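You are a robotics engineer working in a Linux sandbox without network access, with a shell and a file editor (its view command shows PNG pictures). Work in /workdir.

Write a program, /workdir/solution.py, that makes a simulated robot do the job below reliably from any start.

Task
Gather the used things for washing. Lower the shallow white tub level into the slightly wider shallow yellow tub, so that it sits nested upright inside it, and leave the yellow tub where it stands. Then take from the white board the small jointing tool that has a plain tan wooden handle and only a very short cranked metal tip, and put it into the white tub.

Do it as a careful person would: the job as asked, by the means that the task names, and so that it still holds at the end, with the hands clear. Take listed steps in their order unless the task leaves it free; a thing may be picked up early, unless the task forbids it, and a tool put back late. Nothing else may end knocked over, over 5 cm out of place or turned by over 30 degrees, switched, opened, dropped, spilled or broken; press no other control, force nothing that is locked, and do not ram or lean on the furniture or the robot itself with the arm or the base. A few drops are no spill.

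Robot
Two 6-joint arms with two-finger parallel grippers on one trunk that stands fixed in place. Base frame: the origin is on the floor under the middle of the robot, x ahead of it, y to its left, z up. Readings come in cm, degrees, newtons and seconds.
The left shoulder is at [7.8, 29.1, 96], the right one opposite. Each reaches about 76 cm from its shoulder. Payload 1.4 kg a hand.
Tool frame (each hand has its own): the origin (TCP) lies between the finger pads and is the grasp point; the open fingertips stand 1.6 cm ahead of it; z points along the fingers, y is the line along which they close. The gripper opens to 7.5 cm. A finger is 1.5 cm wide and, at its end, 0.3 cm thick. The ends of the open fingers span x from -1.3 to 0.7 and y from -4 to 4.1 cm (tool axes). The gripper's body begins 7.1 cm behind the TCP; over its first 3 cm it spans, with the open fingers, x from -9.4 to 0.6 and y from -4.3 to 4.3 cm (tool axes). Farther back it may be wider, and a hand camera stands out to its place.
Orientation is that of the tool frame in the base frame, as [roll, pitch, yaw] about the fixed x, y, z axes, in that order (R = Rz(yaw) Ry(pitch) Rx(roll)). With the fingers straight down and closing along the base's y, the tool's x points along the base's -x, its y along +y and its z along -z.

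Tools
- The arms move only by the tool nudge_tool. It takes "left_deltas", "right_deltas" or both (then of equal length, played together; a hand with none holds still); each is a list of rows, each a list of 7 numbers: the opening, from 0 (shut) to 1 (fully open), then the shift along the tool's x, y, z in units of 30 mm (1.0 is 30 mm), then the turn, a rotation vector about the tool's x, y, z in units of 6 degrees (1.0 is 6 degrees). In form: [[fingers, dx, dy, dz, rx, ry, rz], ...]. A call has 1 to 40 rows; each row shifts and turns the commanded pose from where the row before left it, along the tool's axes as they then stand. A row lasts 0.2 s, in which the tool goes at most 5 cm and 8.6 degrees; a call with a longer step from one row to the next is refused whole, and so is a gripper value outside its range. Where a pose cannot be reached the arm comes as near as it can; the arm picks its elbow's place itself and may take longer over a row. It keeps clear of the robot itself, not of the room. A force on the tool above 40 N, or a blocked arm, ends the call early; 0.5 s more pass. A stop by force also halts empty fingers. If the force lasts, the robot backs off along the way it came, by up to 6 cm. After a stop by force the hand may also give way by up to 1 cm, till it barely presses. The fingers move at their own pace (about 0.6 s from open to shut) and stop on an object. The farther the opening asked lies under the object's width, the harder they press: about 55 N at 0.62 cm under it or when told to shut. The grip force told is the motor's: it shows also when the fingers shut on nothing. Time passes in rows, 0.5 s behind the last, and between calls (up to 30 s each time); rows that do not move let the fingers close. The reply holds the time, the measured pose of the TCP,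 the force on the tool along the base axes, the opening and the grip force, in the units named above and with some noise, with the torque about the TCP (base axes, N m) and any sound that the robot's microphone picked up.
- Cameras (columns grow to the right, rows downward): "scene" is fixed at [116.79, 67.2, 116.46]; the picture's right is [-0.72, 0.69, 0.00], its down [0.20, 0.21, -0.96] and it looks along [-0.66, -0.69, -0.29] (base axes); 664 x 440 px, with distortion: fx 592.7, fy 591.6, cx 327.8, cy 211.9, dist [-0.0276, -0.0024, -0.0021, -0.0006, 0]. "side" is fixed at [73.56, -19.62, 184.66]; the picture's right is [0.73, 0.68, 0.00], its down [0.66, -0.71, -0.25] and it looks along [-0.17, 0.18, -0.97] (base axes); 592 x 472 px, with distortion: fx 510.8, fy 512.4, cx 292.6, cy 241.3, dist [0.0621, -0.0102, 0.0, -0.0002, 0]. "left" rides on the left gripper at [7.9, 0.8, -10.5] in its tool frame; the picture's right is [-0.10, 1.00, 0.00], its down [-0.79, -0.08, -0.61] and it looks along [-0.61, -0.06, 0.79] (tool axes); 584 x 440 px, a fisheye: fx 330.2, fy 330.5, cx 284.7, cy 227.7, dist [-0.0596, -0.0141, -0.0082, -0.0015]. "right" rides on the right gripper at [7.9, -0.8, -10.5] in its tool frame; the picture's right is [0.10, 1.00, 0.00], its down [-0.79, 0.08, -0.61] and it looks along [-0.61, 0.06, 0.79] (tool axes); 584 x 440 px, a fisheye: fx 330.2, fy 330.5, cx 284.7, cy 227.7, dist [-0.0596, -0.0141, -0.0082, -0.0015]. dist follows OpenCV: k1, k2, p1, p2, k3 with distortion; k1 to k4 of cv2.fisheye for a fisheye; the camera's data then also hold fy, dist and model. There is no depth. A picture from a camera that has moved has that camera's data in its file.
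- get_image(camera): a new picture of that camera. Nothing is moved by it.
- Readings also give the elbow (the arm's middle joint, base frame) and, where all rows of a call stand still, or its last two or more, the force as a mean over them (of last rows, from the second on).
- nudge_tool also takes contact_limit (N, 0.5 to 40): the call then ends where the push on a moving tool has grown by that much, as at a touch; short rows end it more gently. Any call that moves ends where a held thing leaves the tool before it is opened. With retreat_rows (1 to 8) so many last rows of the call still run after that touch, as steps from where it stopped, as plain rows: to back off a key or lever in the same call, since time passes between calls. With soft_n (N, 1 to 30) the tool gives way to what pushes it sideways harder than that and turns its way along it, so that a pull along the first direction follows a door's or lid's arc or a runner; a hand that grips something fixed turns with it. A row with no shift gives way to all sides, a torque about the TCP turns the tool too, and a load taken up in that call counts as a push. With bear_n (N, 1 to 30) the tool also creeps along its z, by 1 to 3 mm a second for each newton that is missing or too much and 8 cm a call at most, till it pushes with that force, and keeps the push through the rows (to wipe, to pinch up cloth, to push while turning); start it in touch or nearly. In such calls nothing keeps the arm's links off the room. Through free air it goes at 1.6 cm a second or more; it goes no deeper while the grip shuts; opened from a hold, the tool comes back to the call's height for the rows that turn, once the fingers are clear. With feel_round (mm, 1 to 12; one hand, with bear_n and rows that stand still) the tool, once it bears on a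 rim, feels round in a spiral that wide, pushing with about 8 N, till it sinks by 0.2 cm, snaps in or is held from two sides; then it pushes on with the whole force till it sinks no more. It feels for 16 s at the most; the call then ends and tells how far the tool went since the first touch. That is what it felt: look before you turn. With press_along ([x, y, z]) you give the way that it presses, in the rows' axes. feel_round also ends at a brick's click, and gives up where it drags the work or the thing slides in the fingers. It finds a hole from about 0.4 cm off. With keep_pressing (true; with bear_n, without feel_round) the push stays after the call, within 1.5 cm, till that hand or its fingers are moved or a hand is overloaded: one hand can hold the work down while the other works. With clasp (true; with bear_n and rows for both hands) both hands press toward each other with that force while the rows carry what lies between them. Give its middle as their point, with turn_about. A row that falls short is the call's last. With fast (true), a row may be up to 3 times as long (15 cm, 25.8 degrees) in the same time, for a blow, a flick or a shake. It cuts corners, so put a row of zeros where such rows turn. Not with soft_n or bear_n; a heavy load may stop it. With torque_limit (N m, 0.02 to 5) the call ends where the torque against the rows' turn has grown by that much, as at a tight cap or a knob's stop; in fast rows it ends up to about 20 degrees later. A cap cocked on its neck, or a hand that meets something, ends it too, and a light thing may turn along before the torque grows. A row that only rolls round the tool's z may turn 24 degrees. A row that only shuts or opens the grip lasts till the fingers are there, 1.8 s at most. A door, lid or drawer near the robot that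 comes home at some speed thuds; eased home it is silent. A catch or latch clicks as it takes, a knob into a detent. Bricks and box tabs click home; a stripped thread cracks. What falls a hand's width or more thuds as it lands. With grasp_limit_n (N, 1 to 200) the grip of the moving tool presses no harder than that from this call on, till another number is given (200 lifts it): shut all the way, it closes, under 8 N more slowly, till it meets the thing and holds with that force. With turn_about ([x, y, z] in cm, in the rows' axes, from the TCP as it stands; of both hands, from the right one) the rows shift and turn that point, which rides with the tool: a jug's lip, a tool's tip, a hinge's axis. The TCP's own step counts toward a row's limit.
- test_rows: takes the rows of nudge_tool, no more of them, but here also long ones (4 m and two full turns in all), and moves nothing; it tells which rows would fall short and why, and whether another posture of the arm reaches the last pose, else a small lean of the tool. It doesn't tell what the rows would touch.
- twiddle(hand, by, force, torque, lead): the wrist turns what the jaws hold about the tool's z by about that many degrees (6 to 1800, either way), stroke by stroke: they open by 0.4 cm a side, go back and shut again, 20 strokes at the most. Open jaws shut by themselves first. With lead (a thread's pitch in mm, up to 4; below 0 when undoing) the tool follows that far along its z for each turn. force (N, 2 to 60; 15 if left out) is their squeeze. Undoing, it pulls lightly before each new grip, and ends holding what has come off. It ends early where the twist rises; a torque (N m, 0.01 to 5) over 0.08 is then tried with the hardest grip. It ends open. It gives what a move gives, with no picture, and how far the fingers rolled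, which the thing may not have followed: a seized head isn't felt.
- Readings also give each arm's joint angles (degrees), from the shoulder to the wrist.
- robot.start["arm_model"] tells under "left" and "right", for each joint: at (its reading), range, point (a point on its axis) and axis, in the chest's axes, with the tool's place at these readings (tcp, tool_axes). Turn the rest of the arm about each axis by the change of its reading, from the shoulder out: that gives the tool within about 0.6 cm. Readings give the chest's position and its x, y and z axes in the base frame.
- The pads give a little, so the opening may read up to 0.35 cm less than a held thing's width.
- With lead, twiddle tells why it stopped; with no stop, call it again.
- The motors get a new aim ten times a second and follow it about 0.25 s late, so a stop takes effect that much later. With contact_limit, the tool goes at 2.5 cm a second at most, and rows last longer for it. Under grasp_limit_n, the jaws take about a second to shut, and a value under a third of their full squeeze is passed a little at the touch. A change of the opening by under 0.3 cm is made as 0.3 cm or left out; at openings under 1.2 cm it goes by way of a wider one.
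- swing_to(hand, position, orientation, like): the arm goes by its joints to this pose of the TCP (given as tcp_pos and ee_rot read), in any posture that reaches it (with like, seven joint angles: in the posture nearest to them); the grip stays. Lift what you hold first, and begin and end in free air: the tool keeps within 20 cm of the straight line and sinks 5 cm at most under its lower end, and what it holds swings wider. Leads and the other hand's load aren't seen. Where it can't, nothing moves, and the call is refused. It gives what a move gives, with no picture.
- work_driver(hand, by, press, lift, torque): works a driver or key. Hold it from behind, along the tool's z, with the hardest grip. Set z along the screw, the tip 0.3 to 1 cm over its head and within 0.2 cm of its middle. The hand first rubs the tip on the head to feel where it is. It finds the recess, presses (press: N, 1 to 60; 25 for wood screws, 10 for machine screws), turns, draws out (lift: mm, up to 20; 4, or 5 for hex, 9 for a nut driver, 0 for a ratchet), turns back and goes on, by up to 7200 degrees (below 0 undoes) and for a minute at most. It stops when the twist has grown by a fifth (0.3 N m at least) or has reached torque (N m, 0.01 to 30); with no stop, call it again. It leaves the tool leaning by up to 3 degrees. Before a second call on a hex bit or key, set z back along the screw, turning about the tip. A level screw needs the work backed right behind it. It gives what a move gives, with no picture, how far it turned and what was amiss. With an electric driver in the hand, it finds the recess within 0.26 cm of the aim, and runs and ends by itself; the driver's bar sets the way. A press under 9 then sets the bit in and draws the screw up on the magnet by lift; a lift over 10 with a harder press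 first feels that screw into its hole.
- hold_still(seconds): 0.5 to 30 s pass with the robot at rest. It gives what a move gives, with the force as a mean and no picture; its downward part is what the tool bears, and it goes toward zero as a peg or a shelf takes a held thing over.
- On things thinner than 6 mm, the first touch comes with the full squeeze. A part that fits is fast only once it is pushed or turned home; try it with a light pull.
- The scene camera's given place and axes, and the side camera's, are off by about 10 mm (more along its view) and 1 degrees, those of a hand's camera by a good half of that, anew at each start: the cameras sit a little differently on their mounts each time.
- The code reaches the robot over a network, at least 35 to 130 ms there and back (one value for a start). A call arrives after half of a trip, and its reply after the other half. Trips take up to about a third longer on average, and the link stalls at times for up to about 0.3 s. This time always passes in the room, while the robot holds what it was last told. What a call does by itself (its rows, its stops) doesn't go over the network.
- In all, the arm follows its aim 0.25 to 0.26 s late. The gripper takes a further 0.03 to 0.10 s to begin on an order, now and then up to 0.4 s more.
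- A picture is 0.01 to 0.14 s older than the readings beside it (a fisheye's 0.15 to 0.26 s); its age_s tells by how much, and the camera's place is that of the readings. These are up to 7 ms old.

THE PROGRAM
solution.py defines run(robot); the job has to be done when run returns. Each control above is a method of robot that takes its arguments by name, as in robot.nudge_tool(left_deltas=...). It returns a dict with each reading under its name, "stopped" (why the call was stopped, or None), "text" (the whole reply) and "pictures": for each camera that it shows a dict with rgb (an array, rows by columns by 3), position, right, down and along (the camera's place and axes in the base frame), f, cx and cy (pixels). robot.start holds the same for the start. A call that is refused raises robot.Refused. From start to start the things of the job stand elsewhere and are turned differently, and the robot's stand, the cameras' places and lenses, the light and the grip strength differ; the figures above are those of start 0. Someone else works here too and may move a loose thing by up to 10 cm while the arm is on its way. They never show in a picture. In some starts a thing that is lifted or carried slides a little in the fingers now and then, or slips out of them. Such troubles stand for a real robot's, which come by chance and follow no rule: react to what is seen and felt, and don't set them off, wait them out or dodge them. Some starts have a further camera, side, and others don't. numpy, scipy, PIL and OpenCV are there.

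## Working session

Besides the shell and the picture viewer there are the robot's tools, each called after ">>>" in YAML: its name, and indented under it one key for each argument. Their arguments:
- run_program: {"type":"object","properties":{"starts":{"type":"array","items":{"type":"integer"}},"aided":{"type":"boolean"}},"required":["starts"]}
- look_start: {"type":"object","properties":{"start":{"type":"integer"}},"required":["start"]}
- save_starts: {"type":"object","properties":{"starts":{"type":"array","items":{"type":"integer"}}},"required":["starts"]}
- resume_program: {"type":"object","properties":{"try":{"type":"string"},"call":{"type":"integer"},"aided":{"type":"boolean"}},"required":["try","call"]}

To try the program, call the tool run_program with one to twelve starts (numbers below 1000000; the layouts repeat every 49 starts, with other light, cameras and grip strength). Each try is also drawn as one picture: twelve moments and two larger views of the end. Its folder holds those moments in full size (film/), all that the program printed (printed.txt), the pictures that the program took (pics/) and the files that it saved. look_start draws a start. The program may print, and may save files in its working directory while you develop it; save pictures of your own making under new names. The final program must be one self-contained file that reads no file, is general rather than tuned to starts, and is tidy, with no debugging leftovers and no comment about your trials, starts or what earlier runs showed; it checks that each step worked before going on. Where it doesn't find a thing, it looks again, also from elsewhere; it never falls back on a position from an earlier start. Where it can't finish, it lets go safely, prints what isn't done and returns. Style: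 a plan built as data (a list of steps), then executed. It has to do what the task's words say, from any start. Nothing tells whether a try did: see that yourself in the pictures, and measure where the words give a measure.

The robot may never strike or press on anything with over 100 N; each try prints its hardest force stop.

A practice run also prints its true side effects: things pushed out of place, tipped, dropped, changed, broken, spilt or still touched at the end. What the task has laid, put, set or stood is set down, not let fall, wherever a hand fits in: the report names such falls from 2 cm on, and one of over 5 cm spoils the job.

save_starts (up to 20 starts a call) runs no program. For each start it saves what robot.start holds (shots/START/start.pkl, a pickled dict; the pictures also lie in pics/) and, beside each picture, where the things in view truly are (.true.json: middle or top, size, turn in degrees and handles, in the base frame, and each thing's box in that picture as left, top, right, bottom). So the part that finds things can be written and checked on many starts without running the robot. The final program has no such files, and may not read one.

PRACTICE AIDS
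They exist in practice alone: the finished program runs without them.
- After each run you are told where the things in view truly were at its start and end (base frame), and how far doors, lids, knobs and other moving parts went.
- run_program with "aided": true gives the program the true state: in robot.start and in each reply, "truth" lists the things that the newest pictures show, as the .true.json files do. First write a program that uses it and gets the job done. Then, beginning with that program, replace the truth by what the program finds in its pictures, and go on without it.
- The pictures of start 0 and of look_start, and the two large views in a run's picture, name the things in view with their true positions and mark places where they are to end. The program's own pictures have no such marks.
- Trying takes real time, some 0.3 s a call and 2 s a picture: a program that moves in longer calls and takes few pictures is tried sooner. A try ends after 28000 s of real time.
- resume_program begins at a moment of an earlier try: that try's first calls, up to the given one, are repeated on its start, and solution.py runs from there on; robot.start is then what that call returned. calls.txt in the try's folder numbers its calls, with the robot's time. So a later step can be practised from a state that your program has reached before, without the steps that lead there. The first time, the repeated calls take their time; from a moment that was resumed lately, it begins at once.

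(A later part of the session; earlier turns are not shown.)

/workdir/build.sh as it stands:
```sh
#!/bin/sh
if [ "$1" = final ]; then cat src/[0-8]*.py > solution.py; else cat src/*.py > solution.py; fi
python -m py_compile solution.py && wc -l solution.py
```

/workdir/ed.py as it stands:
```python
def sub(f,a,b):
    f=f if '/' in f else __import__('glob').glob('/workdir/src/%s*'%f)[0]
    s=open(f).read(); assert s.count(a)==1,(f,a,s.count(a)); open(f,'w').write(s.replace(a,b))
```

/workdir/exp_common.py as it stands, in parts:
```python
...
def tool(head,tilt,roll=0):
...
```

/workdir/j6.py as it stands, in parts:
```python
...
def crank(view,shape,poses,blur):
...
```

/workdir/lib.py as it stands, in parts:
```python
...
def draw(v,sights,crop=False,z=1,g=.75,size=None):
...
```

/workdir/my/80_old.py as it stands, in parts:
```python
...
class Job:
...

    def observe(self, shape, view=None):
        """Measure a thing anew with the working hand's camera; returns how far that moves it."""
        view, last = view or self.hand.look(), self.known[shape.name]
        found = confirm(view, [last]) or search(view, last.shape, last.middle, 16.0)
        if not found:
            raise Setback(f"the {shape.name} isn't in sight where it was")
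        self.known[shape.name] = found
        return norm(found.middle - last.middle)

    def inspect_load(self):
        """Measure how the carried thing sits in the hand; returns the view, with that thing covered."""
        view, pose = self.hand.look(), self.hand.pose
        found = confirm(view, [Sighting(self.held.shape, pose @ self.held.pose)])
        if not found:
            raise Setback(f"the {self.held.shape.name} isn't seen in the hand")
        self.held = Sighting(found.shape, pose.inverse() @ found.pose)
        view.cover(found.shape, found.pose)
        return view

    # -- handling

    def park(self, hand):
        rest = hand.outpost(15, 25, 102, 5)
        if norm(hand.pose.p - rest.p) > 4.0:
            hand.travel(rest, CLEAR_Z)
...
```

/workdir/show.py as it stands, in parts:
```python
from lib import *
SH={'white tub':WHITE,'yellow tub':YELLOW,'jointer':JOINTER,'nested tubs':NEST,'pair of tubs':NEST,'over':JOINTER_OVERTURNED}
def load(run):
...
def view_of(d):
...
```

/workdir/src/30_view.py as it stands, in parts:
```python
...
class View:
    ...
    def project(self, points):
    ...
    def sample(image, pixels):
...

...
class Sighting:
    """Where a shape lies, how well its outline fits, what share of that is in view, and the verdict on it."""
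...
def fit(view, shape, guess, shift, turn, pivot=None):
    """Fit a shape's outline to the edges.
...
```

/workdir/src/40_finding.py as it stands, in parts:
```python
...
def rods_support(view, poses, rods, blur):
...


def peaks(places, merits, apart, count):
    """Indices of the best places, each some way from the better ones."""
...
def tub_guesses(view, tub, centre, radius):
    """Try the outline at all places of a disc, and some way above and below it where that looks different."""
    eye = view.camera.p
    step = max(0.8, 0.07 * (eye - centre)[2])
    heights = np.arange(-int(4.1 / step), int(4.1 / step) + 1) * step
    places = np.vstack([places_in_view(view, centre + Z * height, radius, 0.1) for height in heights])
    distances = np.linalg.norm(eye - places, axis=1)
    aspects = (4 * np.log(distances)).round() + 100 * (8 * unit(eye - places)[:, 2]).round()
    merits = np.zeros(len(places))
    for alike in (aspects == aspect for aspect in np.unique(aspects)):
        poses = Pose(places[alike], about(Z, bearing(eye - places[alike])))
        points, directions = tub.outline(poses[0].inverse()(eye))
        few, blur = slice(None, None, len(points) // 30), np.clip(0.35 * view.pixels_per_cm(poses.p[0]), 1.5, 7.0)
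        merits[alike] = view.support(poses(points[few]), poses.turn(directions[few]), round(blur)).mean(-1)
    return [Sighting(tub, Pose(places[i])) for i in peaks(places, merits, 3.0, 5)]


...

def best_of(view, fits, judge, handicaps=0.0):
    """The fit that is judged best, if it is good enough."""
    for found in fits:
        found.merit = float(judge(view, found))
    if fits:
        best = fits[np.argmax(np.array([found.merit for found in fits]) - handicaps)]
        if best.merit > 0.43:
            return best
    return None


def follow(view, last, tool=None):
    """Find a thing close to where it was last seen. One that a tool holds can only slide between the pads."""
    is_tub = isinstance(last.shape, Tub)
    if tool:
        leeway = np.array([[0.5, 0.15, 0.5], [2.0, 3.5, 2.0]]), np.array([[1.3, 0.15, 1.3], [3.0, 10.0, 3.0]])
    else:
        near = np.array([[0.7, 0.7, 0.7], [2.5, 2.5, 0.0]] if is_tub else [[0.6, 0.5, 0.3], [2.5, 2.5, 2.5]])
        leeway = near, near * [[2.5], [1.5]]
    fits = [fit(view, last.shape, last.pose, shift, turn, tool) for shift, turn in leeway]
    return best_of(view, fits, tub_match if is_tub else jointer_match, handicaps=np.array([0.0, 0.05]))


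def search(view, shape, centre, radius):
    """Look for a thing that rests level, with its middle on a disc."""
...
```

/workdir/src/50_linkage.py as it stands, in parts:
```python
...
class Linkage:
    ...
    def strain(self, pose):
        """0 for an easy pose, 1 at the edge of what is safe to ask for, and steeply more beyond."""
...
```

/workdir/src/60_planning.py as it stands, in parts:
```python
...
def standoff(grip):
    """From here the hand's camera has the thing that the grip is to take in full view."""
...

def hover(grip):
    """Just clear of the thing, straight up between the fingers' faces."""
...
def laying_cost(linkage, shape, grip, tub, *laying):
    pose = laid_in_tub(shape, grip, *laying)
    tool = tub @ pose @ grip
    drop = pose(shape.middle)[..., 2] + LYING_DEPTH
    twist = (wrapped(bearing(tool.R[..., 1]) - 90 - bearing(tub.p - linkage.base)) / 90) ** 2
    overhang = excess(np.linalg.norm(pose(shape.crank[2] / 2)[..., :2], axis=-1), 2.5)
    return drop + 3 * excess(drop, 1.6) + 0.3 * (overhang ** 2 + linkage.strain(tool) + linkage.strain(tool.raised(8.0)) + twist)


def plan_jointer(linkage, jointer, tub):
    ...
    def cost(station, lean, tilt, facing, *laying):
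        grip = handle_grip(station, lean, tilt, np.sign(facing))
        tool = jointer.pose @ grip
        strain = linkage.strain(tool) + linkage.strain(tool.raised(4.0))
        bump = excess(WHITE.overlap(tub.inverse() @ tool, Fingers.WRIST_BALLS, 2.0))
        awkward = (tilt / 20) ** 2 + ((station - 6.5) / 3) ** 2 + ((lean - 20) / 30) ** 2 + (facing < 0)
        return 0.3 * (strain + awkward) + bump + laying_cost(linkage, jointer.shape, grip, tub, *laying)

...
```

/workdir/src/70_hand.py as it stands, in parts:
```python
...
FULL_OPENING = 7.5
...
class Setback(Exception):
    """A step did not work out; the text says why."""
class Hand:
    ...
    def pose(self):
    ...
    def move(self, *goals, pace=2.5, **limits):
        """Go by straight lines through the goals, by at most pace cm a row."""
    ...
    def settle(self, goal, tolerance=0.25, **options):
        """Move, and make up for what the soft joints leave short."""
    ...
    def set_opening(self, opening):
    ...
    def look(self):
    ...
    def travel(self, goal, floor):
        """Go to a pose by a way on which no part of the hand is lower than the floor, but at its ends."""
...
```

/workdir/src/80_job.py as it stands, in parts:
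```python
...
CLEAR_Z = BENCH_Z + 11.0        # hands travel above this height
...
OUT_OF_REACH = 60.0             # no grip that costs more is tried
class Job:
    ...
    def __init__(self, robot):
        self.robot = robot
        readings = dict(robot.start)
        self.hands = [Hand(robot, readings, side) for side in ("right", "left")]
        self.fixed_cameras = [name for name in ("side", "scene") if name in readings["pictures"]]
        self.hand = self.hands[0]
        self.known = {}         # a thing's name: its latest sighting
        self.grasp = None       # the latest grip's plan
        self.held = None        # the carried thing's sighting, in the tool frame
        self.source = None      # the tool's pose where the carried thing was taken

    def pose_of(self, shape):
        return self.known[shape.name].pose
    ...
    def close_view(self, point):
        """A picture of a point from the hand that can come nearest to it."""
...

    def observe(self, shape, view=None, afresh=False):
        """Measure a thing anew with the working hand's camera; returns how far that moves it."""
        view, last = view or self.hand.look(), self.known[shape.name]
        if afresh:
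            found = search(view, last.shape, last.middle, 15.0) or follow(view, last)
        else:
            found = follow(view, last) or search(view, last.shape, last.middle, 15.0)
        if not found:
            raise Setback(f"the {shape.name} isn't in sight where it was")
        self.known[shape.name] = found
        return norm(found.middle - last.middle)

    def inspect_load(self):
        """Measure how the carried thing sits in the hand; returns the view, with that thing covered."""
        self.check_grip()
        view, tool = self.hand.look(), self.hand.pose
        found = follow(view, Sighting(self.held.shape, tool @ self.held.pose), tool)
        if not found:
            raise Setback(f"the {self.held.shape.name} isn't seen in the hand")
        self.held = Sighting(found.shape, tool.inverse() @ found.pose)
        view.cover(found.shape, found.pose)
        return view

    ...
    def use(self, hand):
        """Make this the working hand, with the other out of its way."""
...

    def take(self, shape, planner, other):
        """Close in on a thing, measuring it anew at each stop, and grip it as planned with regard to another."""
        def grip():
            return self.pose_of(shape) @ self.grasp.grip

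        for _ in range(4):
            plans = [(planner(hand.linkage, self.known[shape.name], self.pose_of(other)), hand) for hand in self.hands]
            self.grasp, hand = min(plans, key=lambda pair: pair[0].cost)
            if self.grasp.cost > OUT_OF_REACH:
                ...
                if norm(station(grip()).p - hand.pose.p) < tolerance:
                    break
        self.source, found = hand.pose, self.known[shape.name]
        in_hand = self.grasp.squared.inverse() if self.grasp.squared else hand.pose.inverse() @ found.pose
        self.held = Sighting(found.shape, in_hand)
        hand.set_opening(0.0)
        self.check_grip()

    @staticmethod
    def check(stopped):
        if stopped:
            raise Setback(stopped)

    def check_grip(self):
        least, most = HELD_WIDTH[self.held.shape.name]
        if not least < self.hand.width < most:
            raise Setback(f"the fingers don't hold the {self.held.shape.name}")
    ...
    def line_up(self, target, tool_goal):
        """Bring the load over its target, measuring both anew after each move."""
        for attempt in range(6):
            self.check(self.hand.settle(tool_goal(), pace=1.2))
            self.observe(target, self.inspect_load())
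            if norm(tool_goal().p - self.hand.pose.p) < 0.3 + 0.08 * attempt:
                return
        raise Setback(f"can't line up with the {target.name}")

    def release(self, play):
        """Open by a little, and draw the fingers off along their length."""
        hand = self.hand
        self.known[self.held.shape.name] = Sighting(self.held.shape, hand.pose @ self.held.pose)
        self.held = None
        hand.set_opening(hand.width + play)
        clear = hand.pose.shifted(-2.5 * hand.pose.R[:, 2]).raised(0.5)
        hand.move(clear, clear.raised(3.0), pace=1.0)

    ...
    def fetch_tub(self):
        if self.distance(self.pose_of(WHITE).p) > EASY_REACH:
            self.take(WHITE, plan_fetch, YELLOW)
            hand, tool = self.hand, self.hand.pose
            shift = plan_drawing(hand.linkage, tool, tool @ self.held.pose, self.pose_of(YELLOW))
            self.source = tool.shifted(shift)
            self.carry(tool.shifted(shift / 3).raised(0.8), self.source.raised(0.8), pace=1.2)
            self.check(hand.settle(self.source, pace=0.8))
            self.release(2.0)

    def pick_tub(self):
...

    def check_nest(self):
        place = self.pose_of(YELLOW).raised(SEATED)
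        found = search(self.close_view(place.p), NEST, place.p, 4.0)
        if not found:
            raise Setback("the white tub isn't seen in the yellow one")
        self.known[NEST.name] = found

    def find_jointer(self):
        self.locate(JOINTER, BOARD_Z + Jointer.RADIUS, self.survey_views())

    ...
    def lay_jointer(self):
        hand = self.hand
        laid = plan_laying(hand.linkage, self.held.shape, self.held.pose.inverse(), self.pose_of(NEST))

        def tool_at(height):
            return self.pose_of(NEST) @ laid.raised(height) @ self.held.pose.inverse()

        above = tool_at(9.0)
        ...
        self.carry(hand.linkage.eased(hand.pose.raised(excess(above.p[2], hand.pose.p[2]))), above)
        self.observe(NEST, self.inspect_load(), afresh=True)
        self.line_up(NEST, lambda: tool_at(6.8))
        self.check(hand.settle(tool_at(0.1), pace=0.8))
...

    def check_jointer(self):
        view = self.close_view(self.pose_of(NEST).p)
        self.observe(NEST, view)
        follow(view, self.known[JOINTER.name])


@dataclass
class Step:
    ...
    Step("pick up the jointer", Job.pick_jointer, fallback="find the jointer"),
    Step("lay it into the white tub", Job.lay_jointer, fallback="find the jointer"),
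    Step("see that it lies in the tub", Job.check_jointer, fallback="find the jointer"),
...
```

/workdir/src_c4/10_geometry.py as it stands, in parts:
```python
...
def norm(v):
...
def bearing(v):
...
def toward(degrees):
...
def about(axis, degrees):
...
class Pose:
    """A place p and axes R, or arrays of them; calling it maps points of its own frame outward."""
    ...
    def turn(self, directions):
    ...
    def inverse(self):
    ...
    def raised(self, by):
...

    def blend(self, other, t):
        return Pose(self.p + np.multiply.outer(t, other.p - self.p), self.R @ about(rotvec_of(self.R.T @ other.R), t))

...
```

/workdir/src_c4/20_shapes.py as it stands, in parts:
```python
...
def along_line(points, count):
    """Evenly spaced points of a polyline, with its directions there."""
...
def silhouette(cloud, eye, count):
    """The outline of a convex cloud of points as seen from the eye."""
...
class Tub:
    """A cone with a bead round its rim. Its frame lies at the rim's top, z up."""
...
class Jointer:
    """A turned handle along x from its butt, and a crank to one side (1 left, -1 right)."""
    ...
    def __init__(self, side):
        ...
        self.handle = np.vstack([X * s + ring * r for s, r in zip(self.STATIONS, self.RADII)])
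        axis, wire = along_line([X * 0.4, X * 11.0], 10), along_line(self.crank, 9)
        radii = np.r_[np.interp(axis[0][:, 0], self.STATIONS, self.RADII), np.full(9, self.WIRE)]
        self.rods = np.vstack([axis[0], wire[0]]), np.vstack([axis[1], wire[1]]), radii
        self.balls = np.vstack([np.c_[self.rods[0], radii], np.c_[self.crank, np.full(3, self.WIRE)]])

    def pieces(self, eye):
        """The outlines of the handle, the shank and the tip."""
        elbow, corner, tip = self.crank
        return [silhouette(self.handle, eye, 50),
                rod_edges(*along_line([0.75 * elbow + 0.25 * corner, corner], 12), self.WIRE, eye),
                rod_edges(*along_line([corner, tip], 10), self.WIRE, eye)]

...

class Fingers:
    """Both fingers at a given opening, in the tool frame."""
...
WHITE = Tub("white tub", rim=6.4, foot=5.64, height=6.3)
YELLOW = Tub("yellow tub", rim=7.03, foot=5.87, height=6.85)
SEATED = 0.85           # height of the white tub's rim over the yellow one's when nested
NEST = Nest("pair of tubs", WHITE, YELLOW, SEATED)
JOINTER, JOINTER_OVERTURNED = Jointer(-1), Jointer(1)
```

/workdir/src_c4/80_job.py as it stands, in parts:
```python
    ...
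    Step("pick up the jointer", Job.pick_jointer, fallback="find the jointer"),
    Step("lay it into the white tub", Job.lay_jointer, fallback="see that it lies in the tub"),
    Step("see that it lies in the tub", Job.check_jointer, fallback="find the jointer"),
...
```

View /workdir/my/m.png

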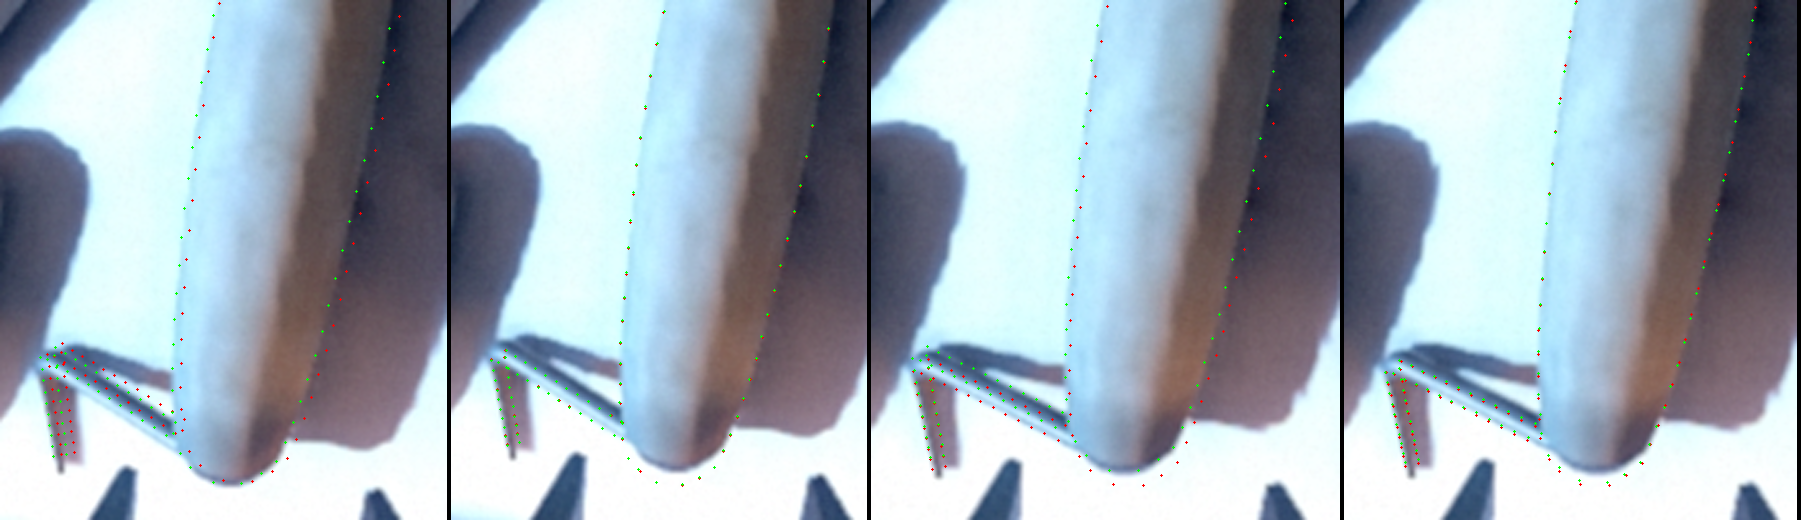

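```bash
cd /workdir && cat > e4.py <<'E'
from ed import sub
sub('20','''        return [silhouette(self.handle, eye, 50),
''','''        points, directions = silhouette(self.handle, eye, 132)
        kept = (np.arange(132) % 3 == 0) | (abs(directions[:, 0]) < 0.8)        # closer together round the ends
        return [(points[kept], directions[kept]),
''')
sub('20','''class Fingers:''','''class Handle(Jointer):
    """The jointer without regard to its crank."""

    def outline(self, eye):
        return self.pieces(eye)[0]


class Fingers:''')
sub('20','JOINTER, JOINTER_OVERTURNED = Jointer(-1), Jointer(1)','JOINTER, JOINTER_OVERTURNED, HANDLE = Jointer(-1), Jointer(1), Handle(-1)')
sub('40','''def best_of(view, fits, judge, handicaps=0.0):''','''def best_of(view, fits, judge, least=0.43, handicaps=0.0):''')
sub('40','best.merit > 0.43','best.merit > least')
sub('40','''        leeway = np.array([[0.5, 0.15, 0.5], [2.0, 3.5, 2.0]]), np.array([[1.3, 0.15, 1.3], [3.0, 10.0, 3.0]])
    else:
        near = np.array([[0.7, 0.7, 0.7], [2.5, 2.5, 0.0]] if is_tub else [[0.6, 0.5, 0.3], [2.5, 2.5, 2.5]])
        leeway = near, near * [[2.5], [1.5]]
    fits = [fit(view, last.shape, last.pose, shift, turn, tool) for shift, turn in leeway]
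    return best_of(view, fits, tub_match if is_tub else jointer_match, handicaps=np.array([0.0, 0.05]))
''','''        leeways = [((0.5 * k, 0.15, 0.5 * k), (2.0, 3.5 * k, 2.0)) for k in (0.5, 1.2, 3.0)]
    elif is_tub:
        leeways = [(shift, (turn, turn, 0.0)) for shift, turn in ((0.4, 1.5), (0.8, 2.5), (1.8, 3.5))]
    else:
        leeways = [(0.3, 1.5), ((0.6, 0.6, 0.4), 2.5), ((1.5, 1.5, 0.7), 4.0)]
    fits = [fit(view, last.shape, last.pose, shift, turn, tool) for shift, turn in leeways]
    return best_of(view, fits, tub_match if is_tub else jointer_match, 0.34, np.array([0.0, 0.01, 0.04]))
''')
sub('40','radius, 0.1) for height','radius, 0.15) for height')
s=open('/workdir/src/40_finding.py').read().rstrip()+'''


def handle_match(view, found):
    """High only where both sides of the handle fit."""
    eye = found.pose.inverse()(view.camera.p)
    points, directions = found.shape.outline(eye)
    support = view.support(found.pose(points), found.pose.turn(directions), 1.5)
    left = points @ np.cross(X, eye) > 0
    return (support.mean() + min(support[left].mean(), support[~left].mean())) / 2


def search_in_tub(view, tub):
    """Look for the handle where it leans in the tub, with its butt at the foot of the wall."""
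    heading, chord, rise = np.reshape(np.meshgrid(np.arange(0, 360, 5.0), np.arange(-30, 31, 5.0), [15, 25, 33, 42]), (3, -1))
    butts = -toward(heading + chord) * (WHITE.foot - 0.9) + Z * (1.2 - WHITE.height)
    poses = tub @ Pose(butts, about(Z, heading) @ about(Y, -rise))
    merits = rods_support(view, poses, HANDLE.rods, 2.5)
    marks = view.project(poses(np.array([X, 10 * X]))).reshape(-1, 4)
    return best_of(view, [fit(view, HANDLE, poses[i], 0.4, (0, 3, 3)) for i in peaks(marks, merits, 10, 6)], handle_match, 0.0)


'''
open('/workdir/src/40_finding.py','w').write(s)
sub('20','''        self.rods = np.vstack([axis[0], wire[0]]), np.vstack([axis[1], wire[1]]), radii
        self.balls = np.vstack([np.c_[self.rods[0], radii], np.c_[self.crank, np.full(3, self.WIRE)]])
''','''        self.rods = *axis, np.interp(axis[0][:, 0], self.STATIONS, self.RADII)
        self.balls = np.vstack([np.c_[axis[0], self.rods[2]], np.c_[np.vstack([wire[0], self.crank]), np.full(12, self.WIRE)]])
''')
sub('20','''        radii = np.r_[np.interp(axis[0][:, 0], self.STATIONS, self.RADII), np.full(9, self.WIRE)]
''','')
E
python e4.py; sed -i "s/'over':JOINTER_OVERTURNED/'over':JOINTER_OVERTURNED,'handle':HANDLE/" show.py; cat > r2.py <<'E'
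from show import *
np.set_printoptions(precision=1,suppress=True,linewidth=170)
I=[]
for run in sorted(sum([glob.glob('runs/%s_start*'%a) for a in sys.argv[1:]],[])):
    try: V=load(run[5:])
    except Exception: continue
    o=[]
    for i,d in enumerate(V):
        if d['hand'] and d['hand'][3]>7 and d['fits'] and d['fits'][0][0] in('pair of tubs','nested tubs') and d['fits'][0][3]:
            v=view_of(d);f=d['fits'][0];g=search_in_tub(v,Pose(f[1],f[2]));pos=i==len(V)-1
            o.append('%s%.2f'%('+' if pos else '-',g.merit))
            I.append(cv2.resize(draw(v,[g,Sighting(NEST,Pose(f[1],f[2]))],crop=True,size=200),(200,170)));cv2.putText(I[-1],run[14:]+' '+o[-1],(2,12),0,.45,(0,255,255))
    print(run[5:],*o,end=' | ')
I=I[:40];I+=[0*I[0]]*(-len(I)%8);cv2.imwrite('my/m.png',np.vstack([np.hstack(I[k:k+8]) for k in range(0,len(I),8)]))
E
OMP_NUM_THREADS=1 python r2.py 018 019 020
```

```text
018_start0 | 018_start47 -0.40 +0.21 | 018_start9 -0.23 +0.66 | 019_start0 | 019_start26 -0.37 +0.67 | 019_start32 -0.31 +0.61 | 019_start37 | 019_start47 -0.33 +0.58 | 020_start0 -0.55 +0.59 | 020_start23 -0.37 | 020_start35 -0.37 +0.62 | 020_start37 -0.40 +0.52 | 020_start47 -0.38 +0.57 | 020_start8 -0.39 | 
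```

View /workdir/my/m.png

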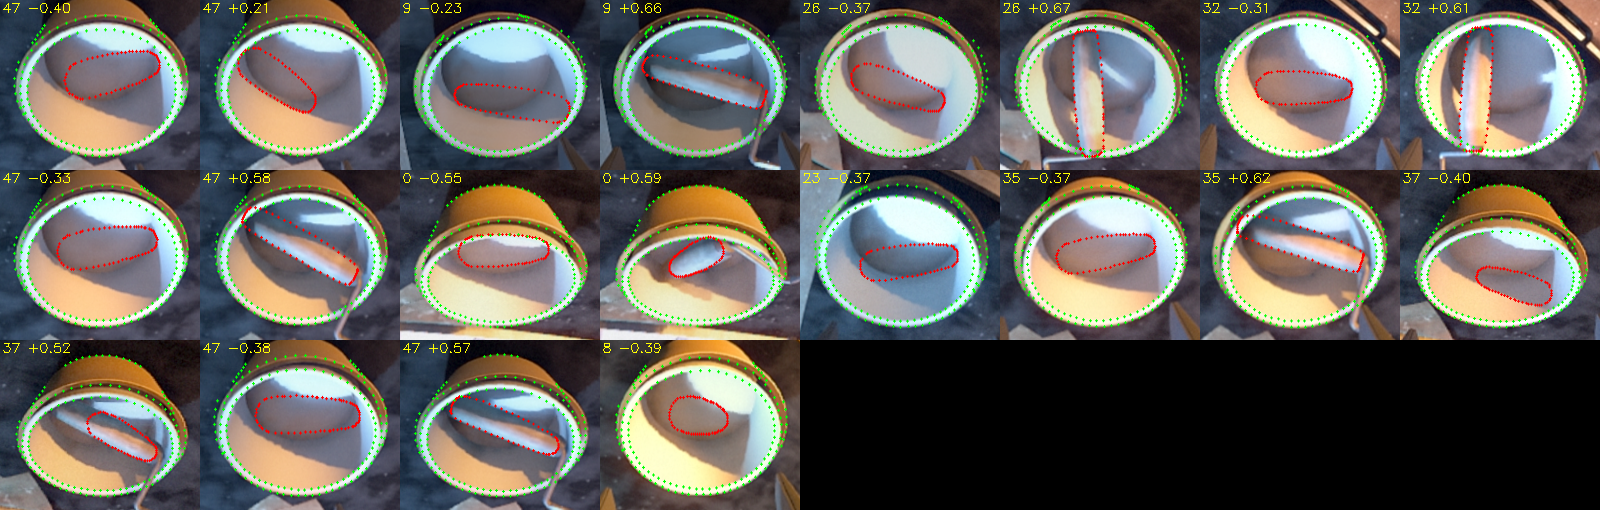

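```bash
cd /workdir && cat > e5.py <<'E'
from ed import sub
s=open('/workdir/src/40_finding.py').read()
s=s[:s.index('def handle_match')]+'''def inside_of(view, tub):
    """The shades that a view shows within a tub's rim."""
    spots = tub(np.vstack([Tub.RING[::int(5 / r)] * r - Z for r in np.arange(0.5, 5.0, 0.4)]))
    return view.sample(view.shade, view.project(spots)) + 0.02


def changed_share(before, after):
    """The share of spots that look different, whatever the exposure."""
    return float((abs(after - before * np.median(after / before, axis=0)).max(1) > 0.09).mean())


'''
open('/workdir/src/40_finding.py','w').write(s)
sub('20','''class Handle(Jointer):
    """The jointer without regard to its crank."""

    def outline(self, eye):
        return self.pieces(eye)[0]


''','')
sub('20','JOINTER, JOINTER_OVERTURNED, HANDLE = Jointer(-1), Jointer(1), Handle(-1)','JOINTER, JOINTER_OVERTURNED = Jointer(-1), Jointer(1)')
sub('20','''        self.rods = *axis, np.interp(axis[0][:, 0], self.STATIONS, self.RADII)
        self.balls = np.vstack([np.c_[axis[0], self.rods[2]], np.c_[np.vstack([wire[0], self.crank]), np.full(12, self.WIRE)]])
''','''        self.balls = np.vstack([np.c_[axis, np.interp(axis[:, 0], self.STATIONS, self.RADII)],
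                                np.c_[np.vstack([wire, self.crank]), np.full(12, self.WIRE)]])
''')
sub('20','along_line([X * 0.4, X * 11.0], 10), along_line(self.crank, 9)','along_line([X * 0.4, X * 11.0], 10)[0], along_line(self.crank, 9)[0]')
E
python e5.py; sed -i "s/,'handle':HANDLE//" show.py; cat > r2.py <<'E'
from show import *
E_={}
for run in sorted(sum([glob.glob('runs/%s_start*'%a) for a in sys.argv[1:]],[])):
    try: V=load(run[5:])
    except Exception: continue
    A=[]
    for i,d in enumerate(V):
        if d['hand'] and d['hand'][3]>7 and d['fits'] and d['fits'][0][0] in('pair of tubs','nested tubs') and d['fits'][0][3]:
            f=d['fits'][0];A.append(inside_of(view_of(d),Pose(f[1],f[2])))
    if not A: continue
    s=run[14:];print(run[5:],['%.2f'%changed_share(A[0],a) for a in A[1:]],'neg',['%.2f'%changed_share(A[0],a) for a in E_.get(s,[])])
    E_.setdefault(s,[]).append(A[0])
E
OMP_NUM_THREADS=1 python r2.py 016 017 018 019 020
```

```text
017_start12 ['0.01'] neg []
017_start9 ['0.17'] neg []
018_start47 ['0.00'] neg []
018_start9 ['0.57'] neg ['0.26']
019_start26 ['0.64'] neg []
019_start32 ['0.54'] neg []
019_start47 ['0.67'] neg ['0.13']
020_start0 ['0.40'] neg []
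020_start23 [] neg []
020_start35 ['0.54'] neg []
020_start37 ['0.63'] neg []
020_start47 ['0.46'] neg ['0.15', '0.08']
020_start8 [] neg []
```

```bash
cd /workdir && cat > e6.py <<'E'
from ed import sub
s=open('/workdir/src/80_job.py').read()
def rep(a,b,new):
    global s
    i=s.index(a);j=s.index(b,i);s=s[:i]+new+s[j:]
rep('    def observe(','    def inspect_load','''    def observe(self, shape, view=None):
        """Measure a thing anew with the working hand's camera; returns how far that moves it."""
        view, last = view or self.hand.look(), self.known[shape.name]
        found = follow(view, last)
        if not found or found.merit < 0.58:
            rival = search(view, last.shape, last.middle, 15.0)
            if rival and (not found or rival.merit > found.merit + 0.01 * norm(rival.middle - last.middle)):
                found = rival
        if not found:
            raise Setback(f"the {shape.name} isn't in sight where it was")
        self.known[shape.name] = found
        return norm(found.middle - last.middle)

    def look_into_nest(self):
        """Measure the pair of tubs, always from the same place; returns the look of the inside."""
        place = self.pose_of(YELLOW).raised(SEATED).p
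        view = self.close_view(place)
        found = search(view, NEST, place, 9.0)
        if not found:
            raise Setback("the white tub isn't seen in the yellow one")
        self.known[NEST.name] = found
        return inside_of(view, found.pose)

''')
rep('    def take(','    @staticmethod','''    def grip_on(self, shape):
        """The tool's pose for the planned grip: on the thing as last seen, and leaning as planned."""
        pose = self.pose_of(shape)
        return Pose(pose(self.grasp.grip.p), pose.levelled().R @ self.grasp.grip.R)

    def stand_off(self, shape, planner, other):
        """Plan a grip on a thing with regard to another, and look from near by. True if it is where it was."""
        found = self.known[shape.name]
        level = Sighting(found.shape, Pose(found.middle, found.pose.levelled().R) @ Pose(-found.shape.middle))
        plans = [(planner(hand.linkage, level, self.pose_of(other).levelled()), hand) for hand in self.hands]
        self.grasp, hand = min(plans, key=lambda pair: pair[0].cost)
        if self.grasp.cost > OUT_OF_REACH:
            raise Setback(f"the {shape.name} is out of reach")
        self.use(hand)
        hand.opening = FULL_OPENING
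        hand.travel(standoff(self.grip_on(shape)), CLEAR_Z)
        return self.observe(shape) < 1.5

    def close_in(self, shape):
        """Bring the open fingers round a thing, measuring it anew at each stop. False if it has been moved."""
        hand = self.hand
        hand.opening = self.grasp.opening
        for station, tolerance in ((hover, 0.5), (lambda pose: pose, 0.35)):
            for _ in range(3):
                self.check(hand.settle(station(self.grip_on(shape)), pace=1.2))
                if self.observe(shape) > 2.0:
                    hand.move(hover(hand.pose), pace=1.5)
                    return False
                if norm(station(self.grip_on(shape)).p - hand.pose.p) < tolerance:
                    break
        return True

    def take(self, shape, planner, other):
        if not any(self.stand_off(shape, planner, other) and self.close_in(shape) for _ in range(6)):
            raise Setback(f"the {shape.name} is seen elsewhere each time")
        hand, found = self.hand, self.known[shape.name]
        in_hand = self.grasp.squared.inverse() if self.grasp.squared else hand.pose.inverse() @ found.pose
        self.source, self.held = hand.pose, Sighting(found.shape, in_hand)
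        hand.set_opening(0.0)
        self.check_grip()

''')
rep('    def check_nest(','    def find_jointer','''    def check_nest(self):
        self.empty_tub = self.look_into_nest()

''')
rep('    def check_jointer(','@dataclass','''    def check_jointer(self):
        if changed_share(self.empty_tub, self.look_into_nest()) < 0.25:
            raise Setback("the white tub still looks empty")


''')
open('/workdir/src/80_job.py','w').write(s)
sub('80','''        self.known[self.held.shape.name] = Sighting(self.held.shape, hand.pose @ self.held.pose)
''','')
sub('80','''            self.release(2.0)
''','''            self.known[WHITE.name] = Sighting(WHITE, Pose(hand.pose(self.held.middle)))
            self.release(2.0)
''')
sub('80','''self.inspect_load(), afresh=True)''','self.inspect_load())')
sub('80','''was taken
''','''was taken
        self.empty_tub = None   # the look of the nested tub's inside before the jointer goes in
''')
sub('80','Job.lay_jointer, fallback="find the jointer"','Job.lay_jointer, fallback="see that it lies in the tub"')
sub('10','''    def blend(self''','''    def levelled(self):
        return Pose(self.p, about(Z, bearing(self.R[:, 0])))

    def blend(self''')
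sub('60','''0.3 * (overhang ** 2 + linkage.strain(tool) + linkage.strain(tool.raised(8.0)) + twist)''','''0.3 * (overhang ** 2 + twist) + 1.5 * strain''')
sub('60','''    overhang = ''','''    strain = linkage.strain(tool) + linkage.strain(tool.raised(7.0))
    overhang = ''')
sub('60','return 0.3 * (strain + awkward) + bump','return 1.5 * strain + 0.3 * awkward + bump')
E
python e6.py; OMP_NUM_THREADS=1 python t11.py 0 8 11 37 41 23 26 32 46 9 7 | grep -v fetch | sed 's/  */ /g' | cut -d'|' -f2-; ./build.sh
```

```text
 0.4 [ 7. 28. 5. 0.] sp 4.5 | sp 3.2 drop 0.2 [ 45. 29. -14. 1. 1.] ctr 2.7
 2.8 [ 10. 17. -26. 1.] sp 3.4 | sp 2.4 drop 1.5 [112. 46. -24. 1. 2.] ctr 0.9
 1.4 [ 8. 24. -11. 0.] sp 3.6 | sp 2.5 drop 0.9 [ 70. 38. -15. 0. 0.] ctr 2.4
 0.6 [ 7. 28. 4. 1.] sp 4.3 | sp 2.4 drop 0.4 [ 53. 31. -15. 1. 1.] ctr 2.4
 1.8 [10. 24. -2. 0.] sp 3.7 | sp 2.5 drop 1.2 [101. 41. -34. 0. 1.] ctr 1.0
 3.4 [ 6. 32. -38. 1.] sp 2.9 | sp 34.1 drop 1.4 [20. 29. 26. 2. 0.] ctr 4.0
 1.8 [ 8. 17. -34. 0.] sp 3.3 | sp 23.3 drop 0.7 [48. 35. 8. 1. 0.] ctr 2.9
 3.2 [ 7. 32. -38. 1.] sp 2.5 | sp 29.8 drop 1.3 [41. 30. 18. 1. -0.] ctr 3.6
 1.7 [ 8. 27. -29. 0.] sp 3.2 | sp 35.7 drop 0.6 [28. 34. 6. 1. 0.] ctr 2.9
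 0.3 [ 7. 25. 1. 0.] sp 4.0 | sp 16.2 drop 0.2 [ 40. 29. -10. 1. 0.] ctr 2.8
 0.5 [ 7. 24. 4. 1.] sp 7.0 | sp 2.7 drop 0.2 [ 54. 29. -14. 1. 1.] ctr 2.6
1341 solution.py
```

>>> run_program:
  starts: [0,8,35,11,41,15,18,21,45,46]

```text
start 0: the program ran to its end; ended at 205 s after 89 calls; force stops 0; side effects: none; picture: runs/021_start0/film.png
truly, at the start (base frame, cm): adhesive tub middle [79.0, 19.3, 79.4], turned 179.0 degrees; mortar tub middle [63.0, 4.7, 79.7], turned -143.0 degrees; short jointer middle [63.0, -32.3, 79.2], turned 22.0 degrees
truly, at the end (base frame, cm): adhesive tub middle [63.0, 5.1, 80.7], turned 164.0 degrees; mortar tub middle [63.0, 5.2, 79.7], turned -142.0 degrees; short jointer middle [65.3, 5.0, 82.6], turned 45.0 degrees; pointing jointer middle [67.8, -42.6, 79.2], turned -14.0 degrees
truly, parts that move: safety drawer slides from 0 (shut) to 330 (open) mm: 0 at the start, 0 to 0 on the way, 0 at the end; fixings drawer slides from 0 (shut) to 330 (open) mm: 0 at the start, 0 to 0 on the way, 0 at the end
Done: the tubs are nested and the jointer lies in the white one.
cpu 69 views 32

start 8: the program ran to its end; ended at 439 s after 162 calls; force stops 2, the hardest at 40 N; side effects: none; picture: runs/021_start8/film.png
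truly, at the start (base frame, cm): adhesive tub middle [81.7, 30.9, 79.4], turned -158.0 degrees; mortar tub middle [60.5, 22.0, 79.7], turned -123.0 degrees; short jointer middle [59.5, -28.8, 79.2], turned 22.0 degrees; pointing jointer middle [64.3, -39.1, 79.2], turned -14.0 degrees; flat jointer middle [76.3, -25.9, 79.3], turned -39.0 degrees; tongue trowel middle [76.4, -36.3, 79.9], turned 14.0 degrees; tan rag middle [67.2, -5.4, 76.5], its own corners [[75.3, -0.7, 76.9], [61.1, -3.8, 76.3], [62.8, -13.5, 76.7], [65.6, 0.5, 76.3]], 62% lying open; finishing trowel middle [68.6, -55.6, 80.3], turned -166.0 degrees
truly, at the end (base frame, cm): adhesive tub middle [60.6, 22.1, 80.7], turned -165.0 degrees; mortar tub middle [60.6, 22.2, 79.7], turned -123.0 degrees; short jointer middle [57.2, -26.6, 81.7], turned 24.0 degrees; pointing jointer middle [64.3, -39.1, 79.2], turned -14.0 degrees
truly, parts that move: safety drawer slides from 0 (shut) to 330 (open) mm: 0 at the start, 0 to 0 on the way, 0 at the end; fixings drawer slides from 0 (shut) to 330 (open) mm: 0 at the start, 0 to 0 on the way, 0 at the end
Setback in 'pick up the jointer': the fingers don't hold the jointer
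Setback in 'lay it into the white tub': stopped in row 4 (right hand): the held thing left the tool; the commanded pose is now the measured one
Setback in 'see that it lies in the tub': the white tub still looks empty
Setback in 'find the jointer': can't find the jointer
Not done: find the jointer; pick up the jointer; lay it into the white tub; see that it lies in the tub
cpu 212 views 60

start 35: the program ran to its end; ended at 177 s after 80 calls; force stops 0; side effects: none; picture: runs/021_start35/film.png
truly, at the start (base frame, cm): adhesive tub middle [81.5, 28.1, 79.4], turned -117.0 degrees; mortar tub middle [51.8, 8.2, 79.7], turned 122.0 degrees; short jointer middle [55.9, -32.3, 79.2], turned 22.0 degrees
truly, at the end (base frame, cm): adhesive tub middle [51.3, 8.3, 80.7], turned 156.0 degrees; mortar tub middle [51.3, 8.4, 79.7], turned 122.0 degrees; short jointer middle [53.6, 8.0, 82.6], turned 40.0 degrees; pointing jointer middle [60.7, -42.6, 79.2], turned -14.0 degrees
truly, parts that move: safety drawer slides from 0 (shut) to 330 (open) mm: 0 at the start, 0 to 0 on the way, 0 at the end; fixings drawer slides from 0 (shut) to 330 (open) mm: 0 at the start, 0 to 0 on the way, 0 at the end
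Done: the tubs are nested and the jointer lies in the white one.
cpu 61 views 31

start 11: the program ran to its end; ended at 198 s after 86 calls; force stops 0; side effects: none; picture: runs/021_start11/film.png
truly, at the start (base frame, cm): adhesive tub middle [75.7, 34.3, 79.4], turned 42.0 degrees; mortar tub middle [63.8, 9.7, 79.7], turned -146.0 degrees; short jointer middle [63.0, -32.3, 79.2], turned 22.0 degrees
truly, at the end (base frame, cm): adhesive tub middle [63.9, 9.9, 80.7], turned 19.0 degrees; mortar tub middle [63.8, 9.8, 79.7], turned -145.0 degrees; short jointer middle [65.9, 11.0, 82.8], turned 74.0 degrees; pointing jointer middle [67.8, -42.6, 79.2], turned -14.0 degrees
truly, parts that move: safety drawer slides from 0 (shut) to 330 (open) mm: 0 at the start, 0 to 0 on the way, 0 at the end; fixings drawer slides from 0 (shut) to 330 (open) mm: 0 at the start, 0 to 0 on the way, 0 at the end
Done: the tubs are nested and the jointer lies in the white one.
cpu 70 views 30

start 41: the program ran to its end; ended at 372 s after 122 calls; force stops 0; side effects: none; picture: runs/021_start41/film.png
truly, at the start (base frame, cm): adhesive tub middle [71.0, 33.8, 79.4], turned -67.0 degrees; mortar tub middle [52.8, 25.2, 79.7], turned -118.0 degrees; short jointer middle [59.5, -21.7, 79.2], turned 22.0 degrees; pointing jointer middle [64.3, -32.0, 79.2], turned -14.0 degrees; finishing trowel middle [68.6, -48.6, 80.3], turned -166.0 degrees; tongue trowel middle [76.4, -29.3, 79.9], turned 14.0 degrees; flat jointer middle [76.3, -18.8, 79.3], turned -39.0 degrees; tan rag middle [67.2, 1.6, 76.5], its own corners [[75.3, 6.4, 76.9], [61.1, 3.3, 76.3], [62.8, -6.4, 76.7], [65.6, 7.6, 76.3]], 62% lying open
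truly, at the end (base frame, cm): adhesive tub middle [52.9, 25.4, 80.7], turned -106.0 degrees; mortar tub middle [52.9, 25.5, 79.7], turned -118.0 degrees; short jointer middle [60.8, -23.0, 79.2], turned 18.0 degrees; pointing jointer middle [64.2, -32.1, 79.2], turned -14.0 degrees
truly, parts that move: safety drawer slides from 0 (shut) to 330 (open) mm: 0 at the start, 0 to 0 on the way, 0 at the end; fixings drawer slides from 0 (shut) to 330 (open) mm: 0 at the start, 0 to 0 on the way, 0 at the end
Setback in 'lay it into the white tub': stopped in row 6 (right hand): the held thing left the tool; the commanded pose is now the measured one
Setback in 'see that it lies in the tub': the white tub still looks empty
Setback in 'find the jointer': can't find the jointer
Setback in 'lay it into the white tub': the arm can't reach that far
Not done: see that it lies in the tub
cpu 177 views 51

start 15: the program ran to its end; ended at 180 s after 78 calls; force stops 0; side effects: none; picture: runs/021_start15/film.png
truly, at the start (base frame, cm): adhesive tub middle [78.2, 29.3, 79.4], turned 156.0 degrees; mortar tub middle [61.3, 9.6, 79.7], turned -27.0 degrees; short jointer middle [66.5, -28.8, 79.2], turned 22.0 degrees
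truly, at the end (base frame, cm): adhesive tub middle [61.3, 9.6, 80.7], turned 139.0 degrees; mortar tub middle [61.3, 9.7, 79.7], turned -26.0 degrees; short jointer middle [63.5, 10.2, 82.6], turned 56.0 degrees
truly, parts that move: safety drawer slides from 0 (shut) to 330 (open) mm: 0 at the start, 0 to 0 on the way, 0 at the end; fixings drawer slides from 0 (shut) to 330 (open) mm: 0 at the start, 0 to 0 on the way, 0 at the end
Done: the tubs are nested and the jointer lies in the white one.
cpu 63 views 29

start 18: the program ran to its end; ended at 496 s after 180 calls; force stops 0; side effects: none; picture: runs/021_start18/film.png
truly, at the start (base frame, cm): adhesive tub middle [80.5, 23.1, 79.4], turned 163.0 degrees; mortar tub middle [51.3, 11.8, 79.7], turned 96.0 degrees; short jointer middle [63.0, -25.2, 79.2], turned 22.0 degrees
truly, at the end (base frame, cm): adhesive tub middle [50.6, 12.0, 80.7], turned 144.0 degrees; mortar tub middle [50.7, 12.0, 79.7], turned 94.0 degrees; short jointer middle [53.0, 12.3, 82.9], turned 61.0 degrees; pointing jointer middle [67.9, -35.3, 79.2], turned -6.0 degrees
truly, parts that move: safety drawer slides from 0 (shut) to 330 (open) mm: 0 at the start, 0 to 0 on the way, 0 at the end; fixings drawer slides from 0 (shut) to 330 (open) mm: 0 at the start, 0 to 0 on the way, 0 at the end
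Setback in 'lay it into the white tub': stopped in row 5 (right hand): the held thing left the tool; the commanded pose is now the measured one
Setback in 'see that it lies in the tub': the white tub still looks empty
Setback in 'find the jointer': can't find the jointer
Done: the tubs are nested and the jointer lies in the white one.
cpu 228 views 71

start 21: the program ran to its end; ended at 190 s after 81 calls; force stops 0; side effects: none; picture: runs/021_start21/film.png
truly, at the start (base frame, cm): adhesive tub middle [79.4, 29.3, 79.4], turned -117.0 degrees; mortar tub middle [61.2, 7.3, 79.7], turned -39.0 degrees; short jointer middle [63.0, -32.3, 79.2], turned 22.0 degrees
truly, at the end (base frame, cm): adhesive tub middle [61.0, 7.7, 80.7], turned -163.0 degrees; mortar tub middle [61.0, 7.8, 79.7], turned -39.0 degrees; short jointer middle [63.3, 7.9, 82.7], turned 52.0 degrees; pointing jointer middle [67.8, -42.6, 79.2], turned -14.0 degrees
truly, parts that move: safety drawer slides from 0 (shut) to 330 (open) mm: 0 at the start, 0 to 0 on the way, 0 at the end; fixings drawer slides from 0 (shut) to 330 (open) mm: 0 at the start, 0 to 0 on the way, 0 at the end
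Done: the tubs are nested and the jointer lies in the white one.
cpu 68 views 29

start 45: the program ran to its end; ended at 547 s after 168 calls; force stops 0; side effects: none; picture: runs/021_start45/film.png
truly, at the start (base frame, cm): adhesive tub middle [79.1, 35.9, 79.4], turned -175.0 degrees; mortar tub middle [44.0, 7.5, 79.7], turned -112.0 degrees; short jointer middle [55.9, -32.3, 79.2], turned 22.0 degrees; pointing jointer middle [60.7, -42.6, 79.2], turned -14.0 degrees; flat jointer middle [72.8, -29.4, 79.3], turned -39.0 degrees; tan rag middle [63.6, -9.0, 76.5], its own corners [[71.8, -4.2, 76.9], [57.6, -7.3, 76.3], [59.3, -17.1, 76.7], [62.1, -3.0, 76.3]], 62% lying open; tongue trowel middle [72.9, -39.9, 79.9], turned 14.0 degrees; finishing trowel middle [65.1, -59.2, 80.3], turned -166.0 degrees; notched spreader middle [82.8, -31.2, 78.5], turned 62.0 degrees; bucket trowel middle [82.6, -19.5, 81.6], turned 116.0 degrees
truly, at the end (base frame, cm): adhesive tub middle [43.8, 7.7, 80.8], turned 138.0 degrees; mortar tub middle [43.9, 7.8, 79.7], turned -110.0 degrees; short jointer middle [56.2, -32.5, 79.2], turned 7.0 degrees; pointing jointer middle [60.7, -42.6, 79.2], turned -14.0 degrees
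truly, parts that move: safety drawer slides from 0 (shut) to 330 (open) mm: 0 at the start, 0 to 0 on the way, 0 at the end; fixings drawer slides from 0 (shut) to 330 (open) mm: 0 at the start, 0 to 0 on the way, 0 at the end
Setback in 'lay it into the white tub': the jointer isn't seen in the hand
Setback in 'see that it lies in the tub': the white tub still looks empty
Setback in 'find the jointer': can't find the jointer
Setback in 'find the jointer': can't find the jointer
Not done: find the jointer; pick up the jointer; lay it into the white tub; see that it lies in the tub
cpu 268 views 68

start 46: the program ran to its end; ended at 164 s after 75 calls; force stops 0; side effects: none; picture: runs/021_start46/film.png
truly, at the start (base frame, cm): adhesive tub middle [43.6, 18.2, 79.4], turned 63.0 degrees; mortar tub middle [34.7, -17.4, 79.7], turned 163.0 degrees; short jointer middle [72.4, -28.3, 79.2], turned 67.0 degrees; fixings drawer middle [48.5, 49.2, 63.4], slid to 0.0 (shut 0.0, open 33.0); tan rag middle [61.3, -6.4, 76.5], its own corners [[63.8, 2.8, 76.9], [55.9, -9.4, 76.3], [64.0, -15.2, 76.7], [56.0, -3.2, 76.3]], 62% lying open
truly, at the end (base frame, cm): adhesive tub middle [34.6, -17.4, 80.7], turned 34.0 degrees; mortar tub middle [34.7, -17.4, 79.7], turned 163.0 degrees; short jointer middle [36.8, -18.5, 82.8], turned 24.0 degrees
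truly, parts that move: fixings drawer slides from 0 (shut) to 330 (open) mm: 0 at the start, 0 to 0 on the way, 0 at the end; safety drawer slides from 0 (shut) to 330 (open) mm: 0 at the start, 0 to 0 on the way, 0 at the end
Done: the tubs are nested and the jointer lies in the white one.
cpu 61 views 29
```

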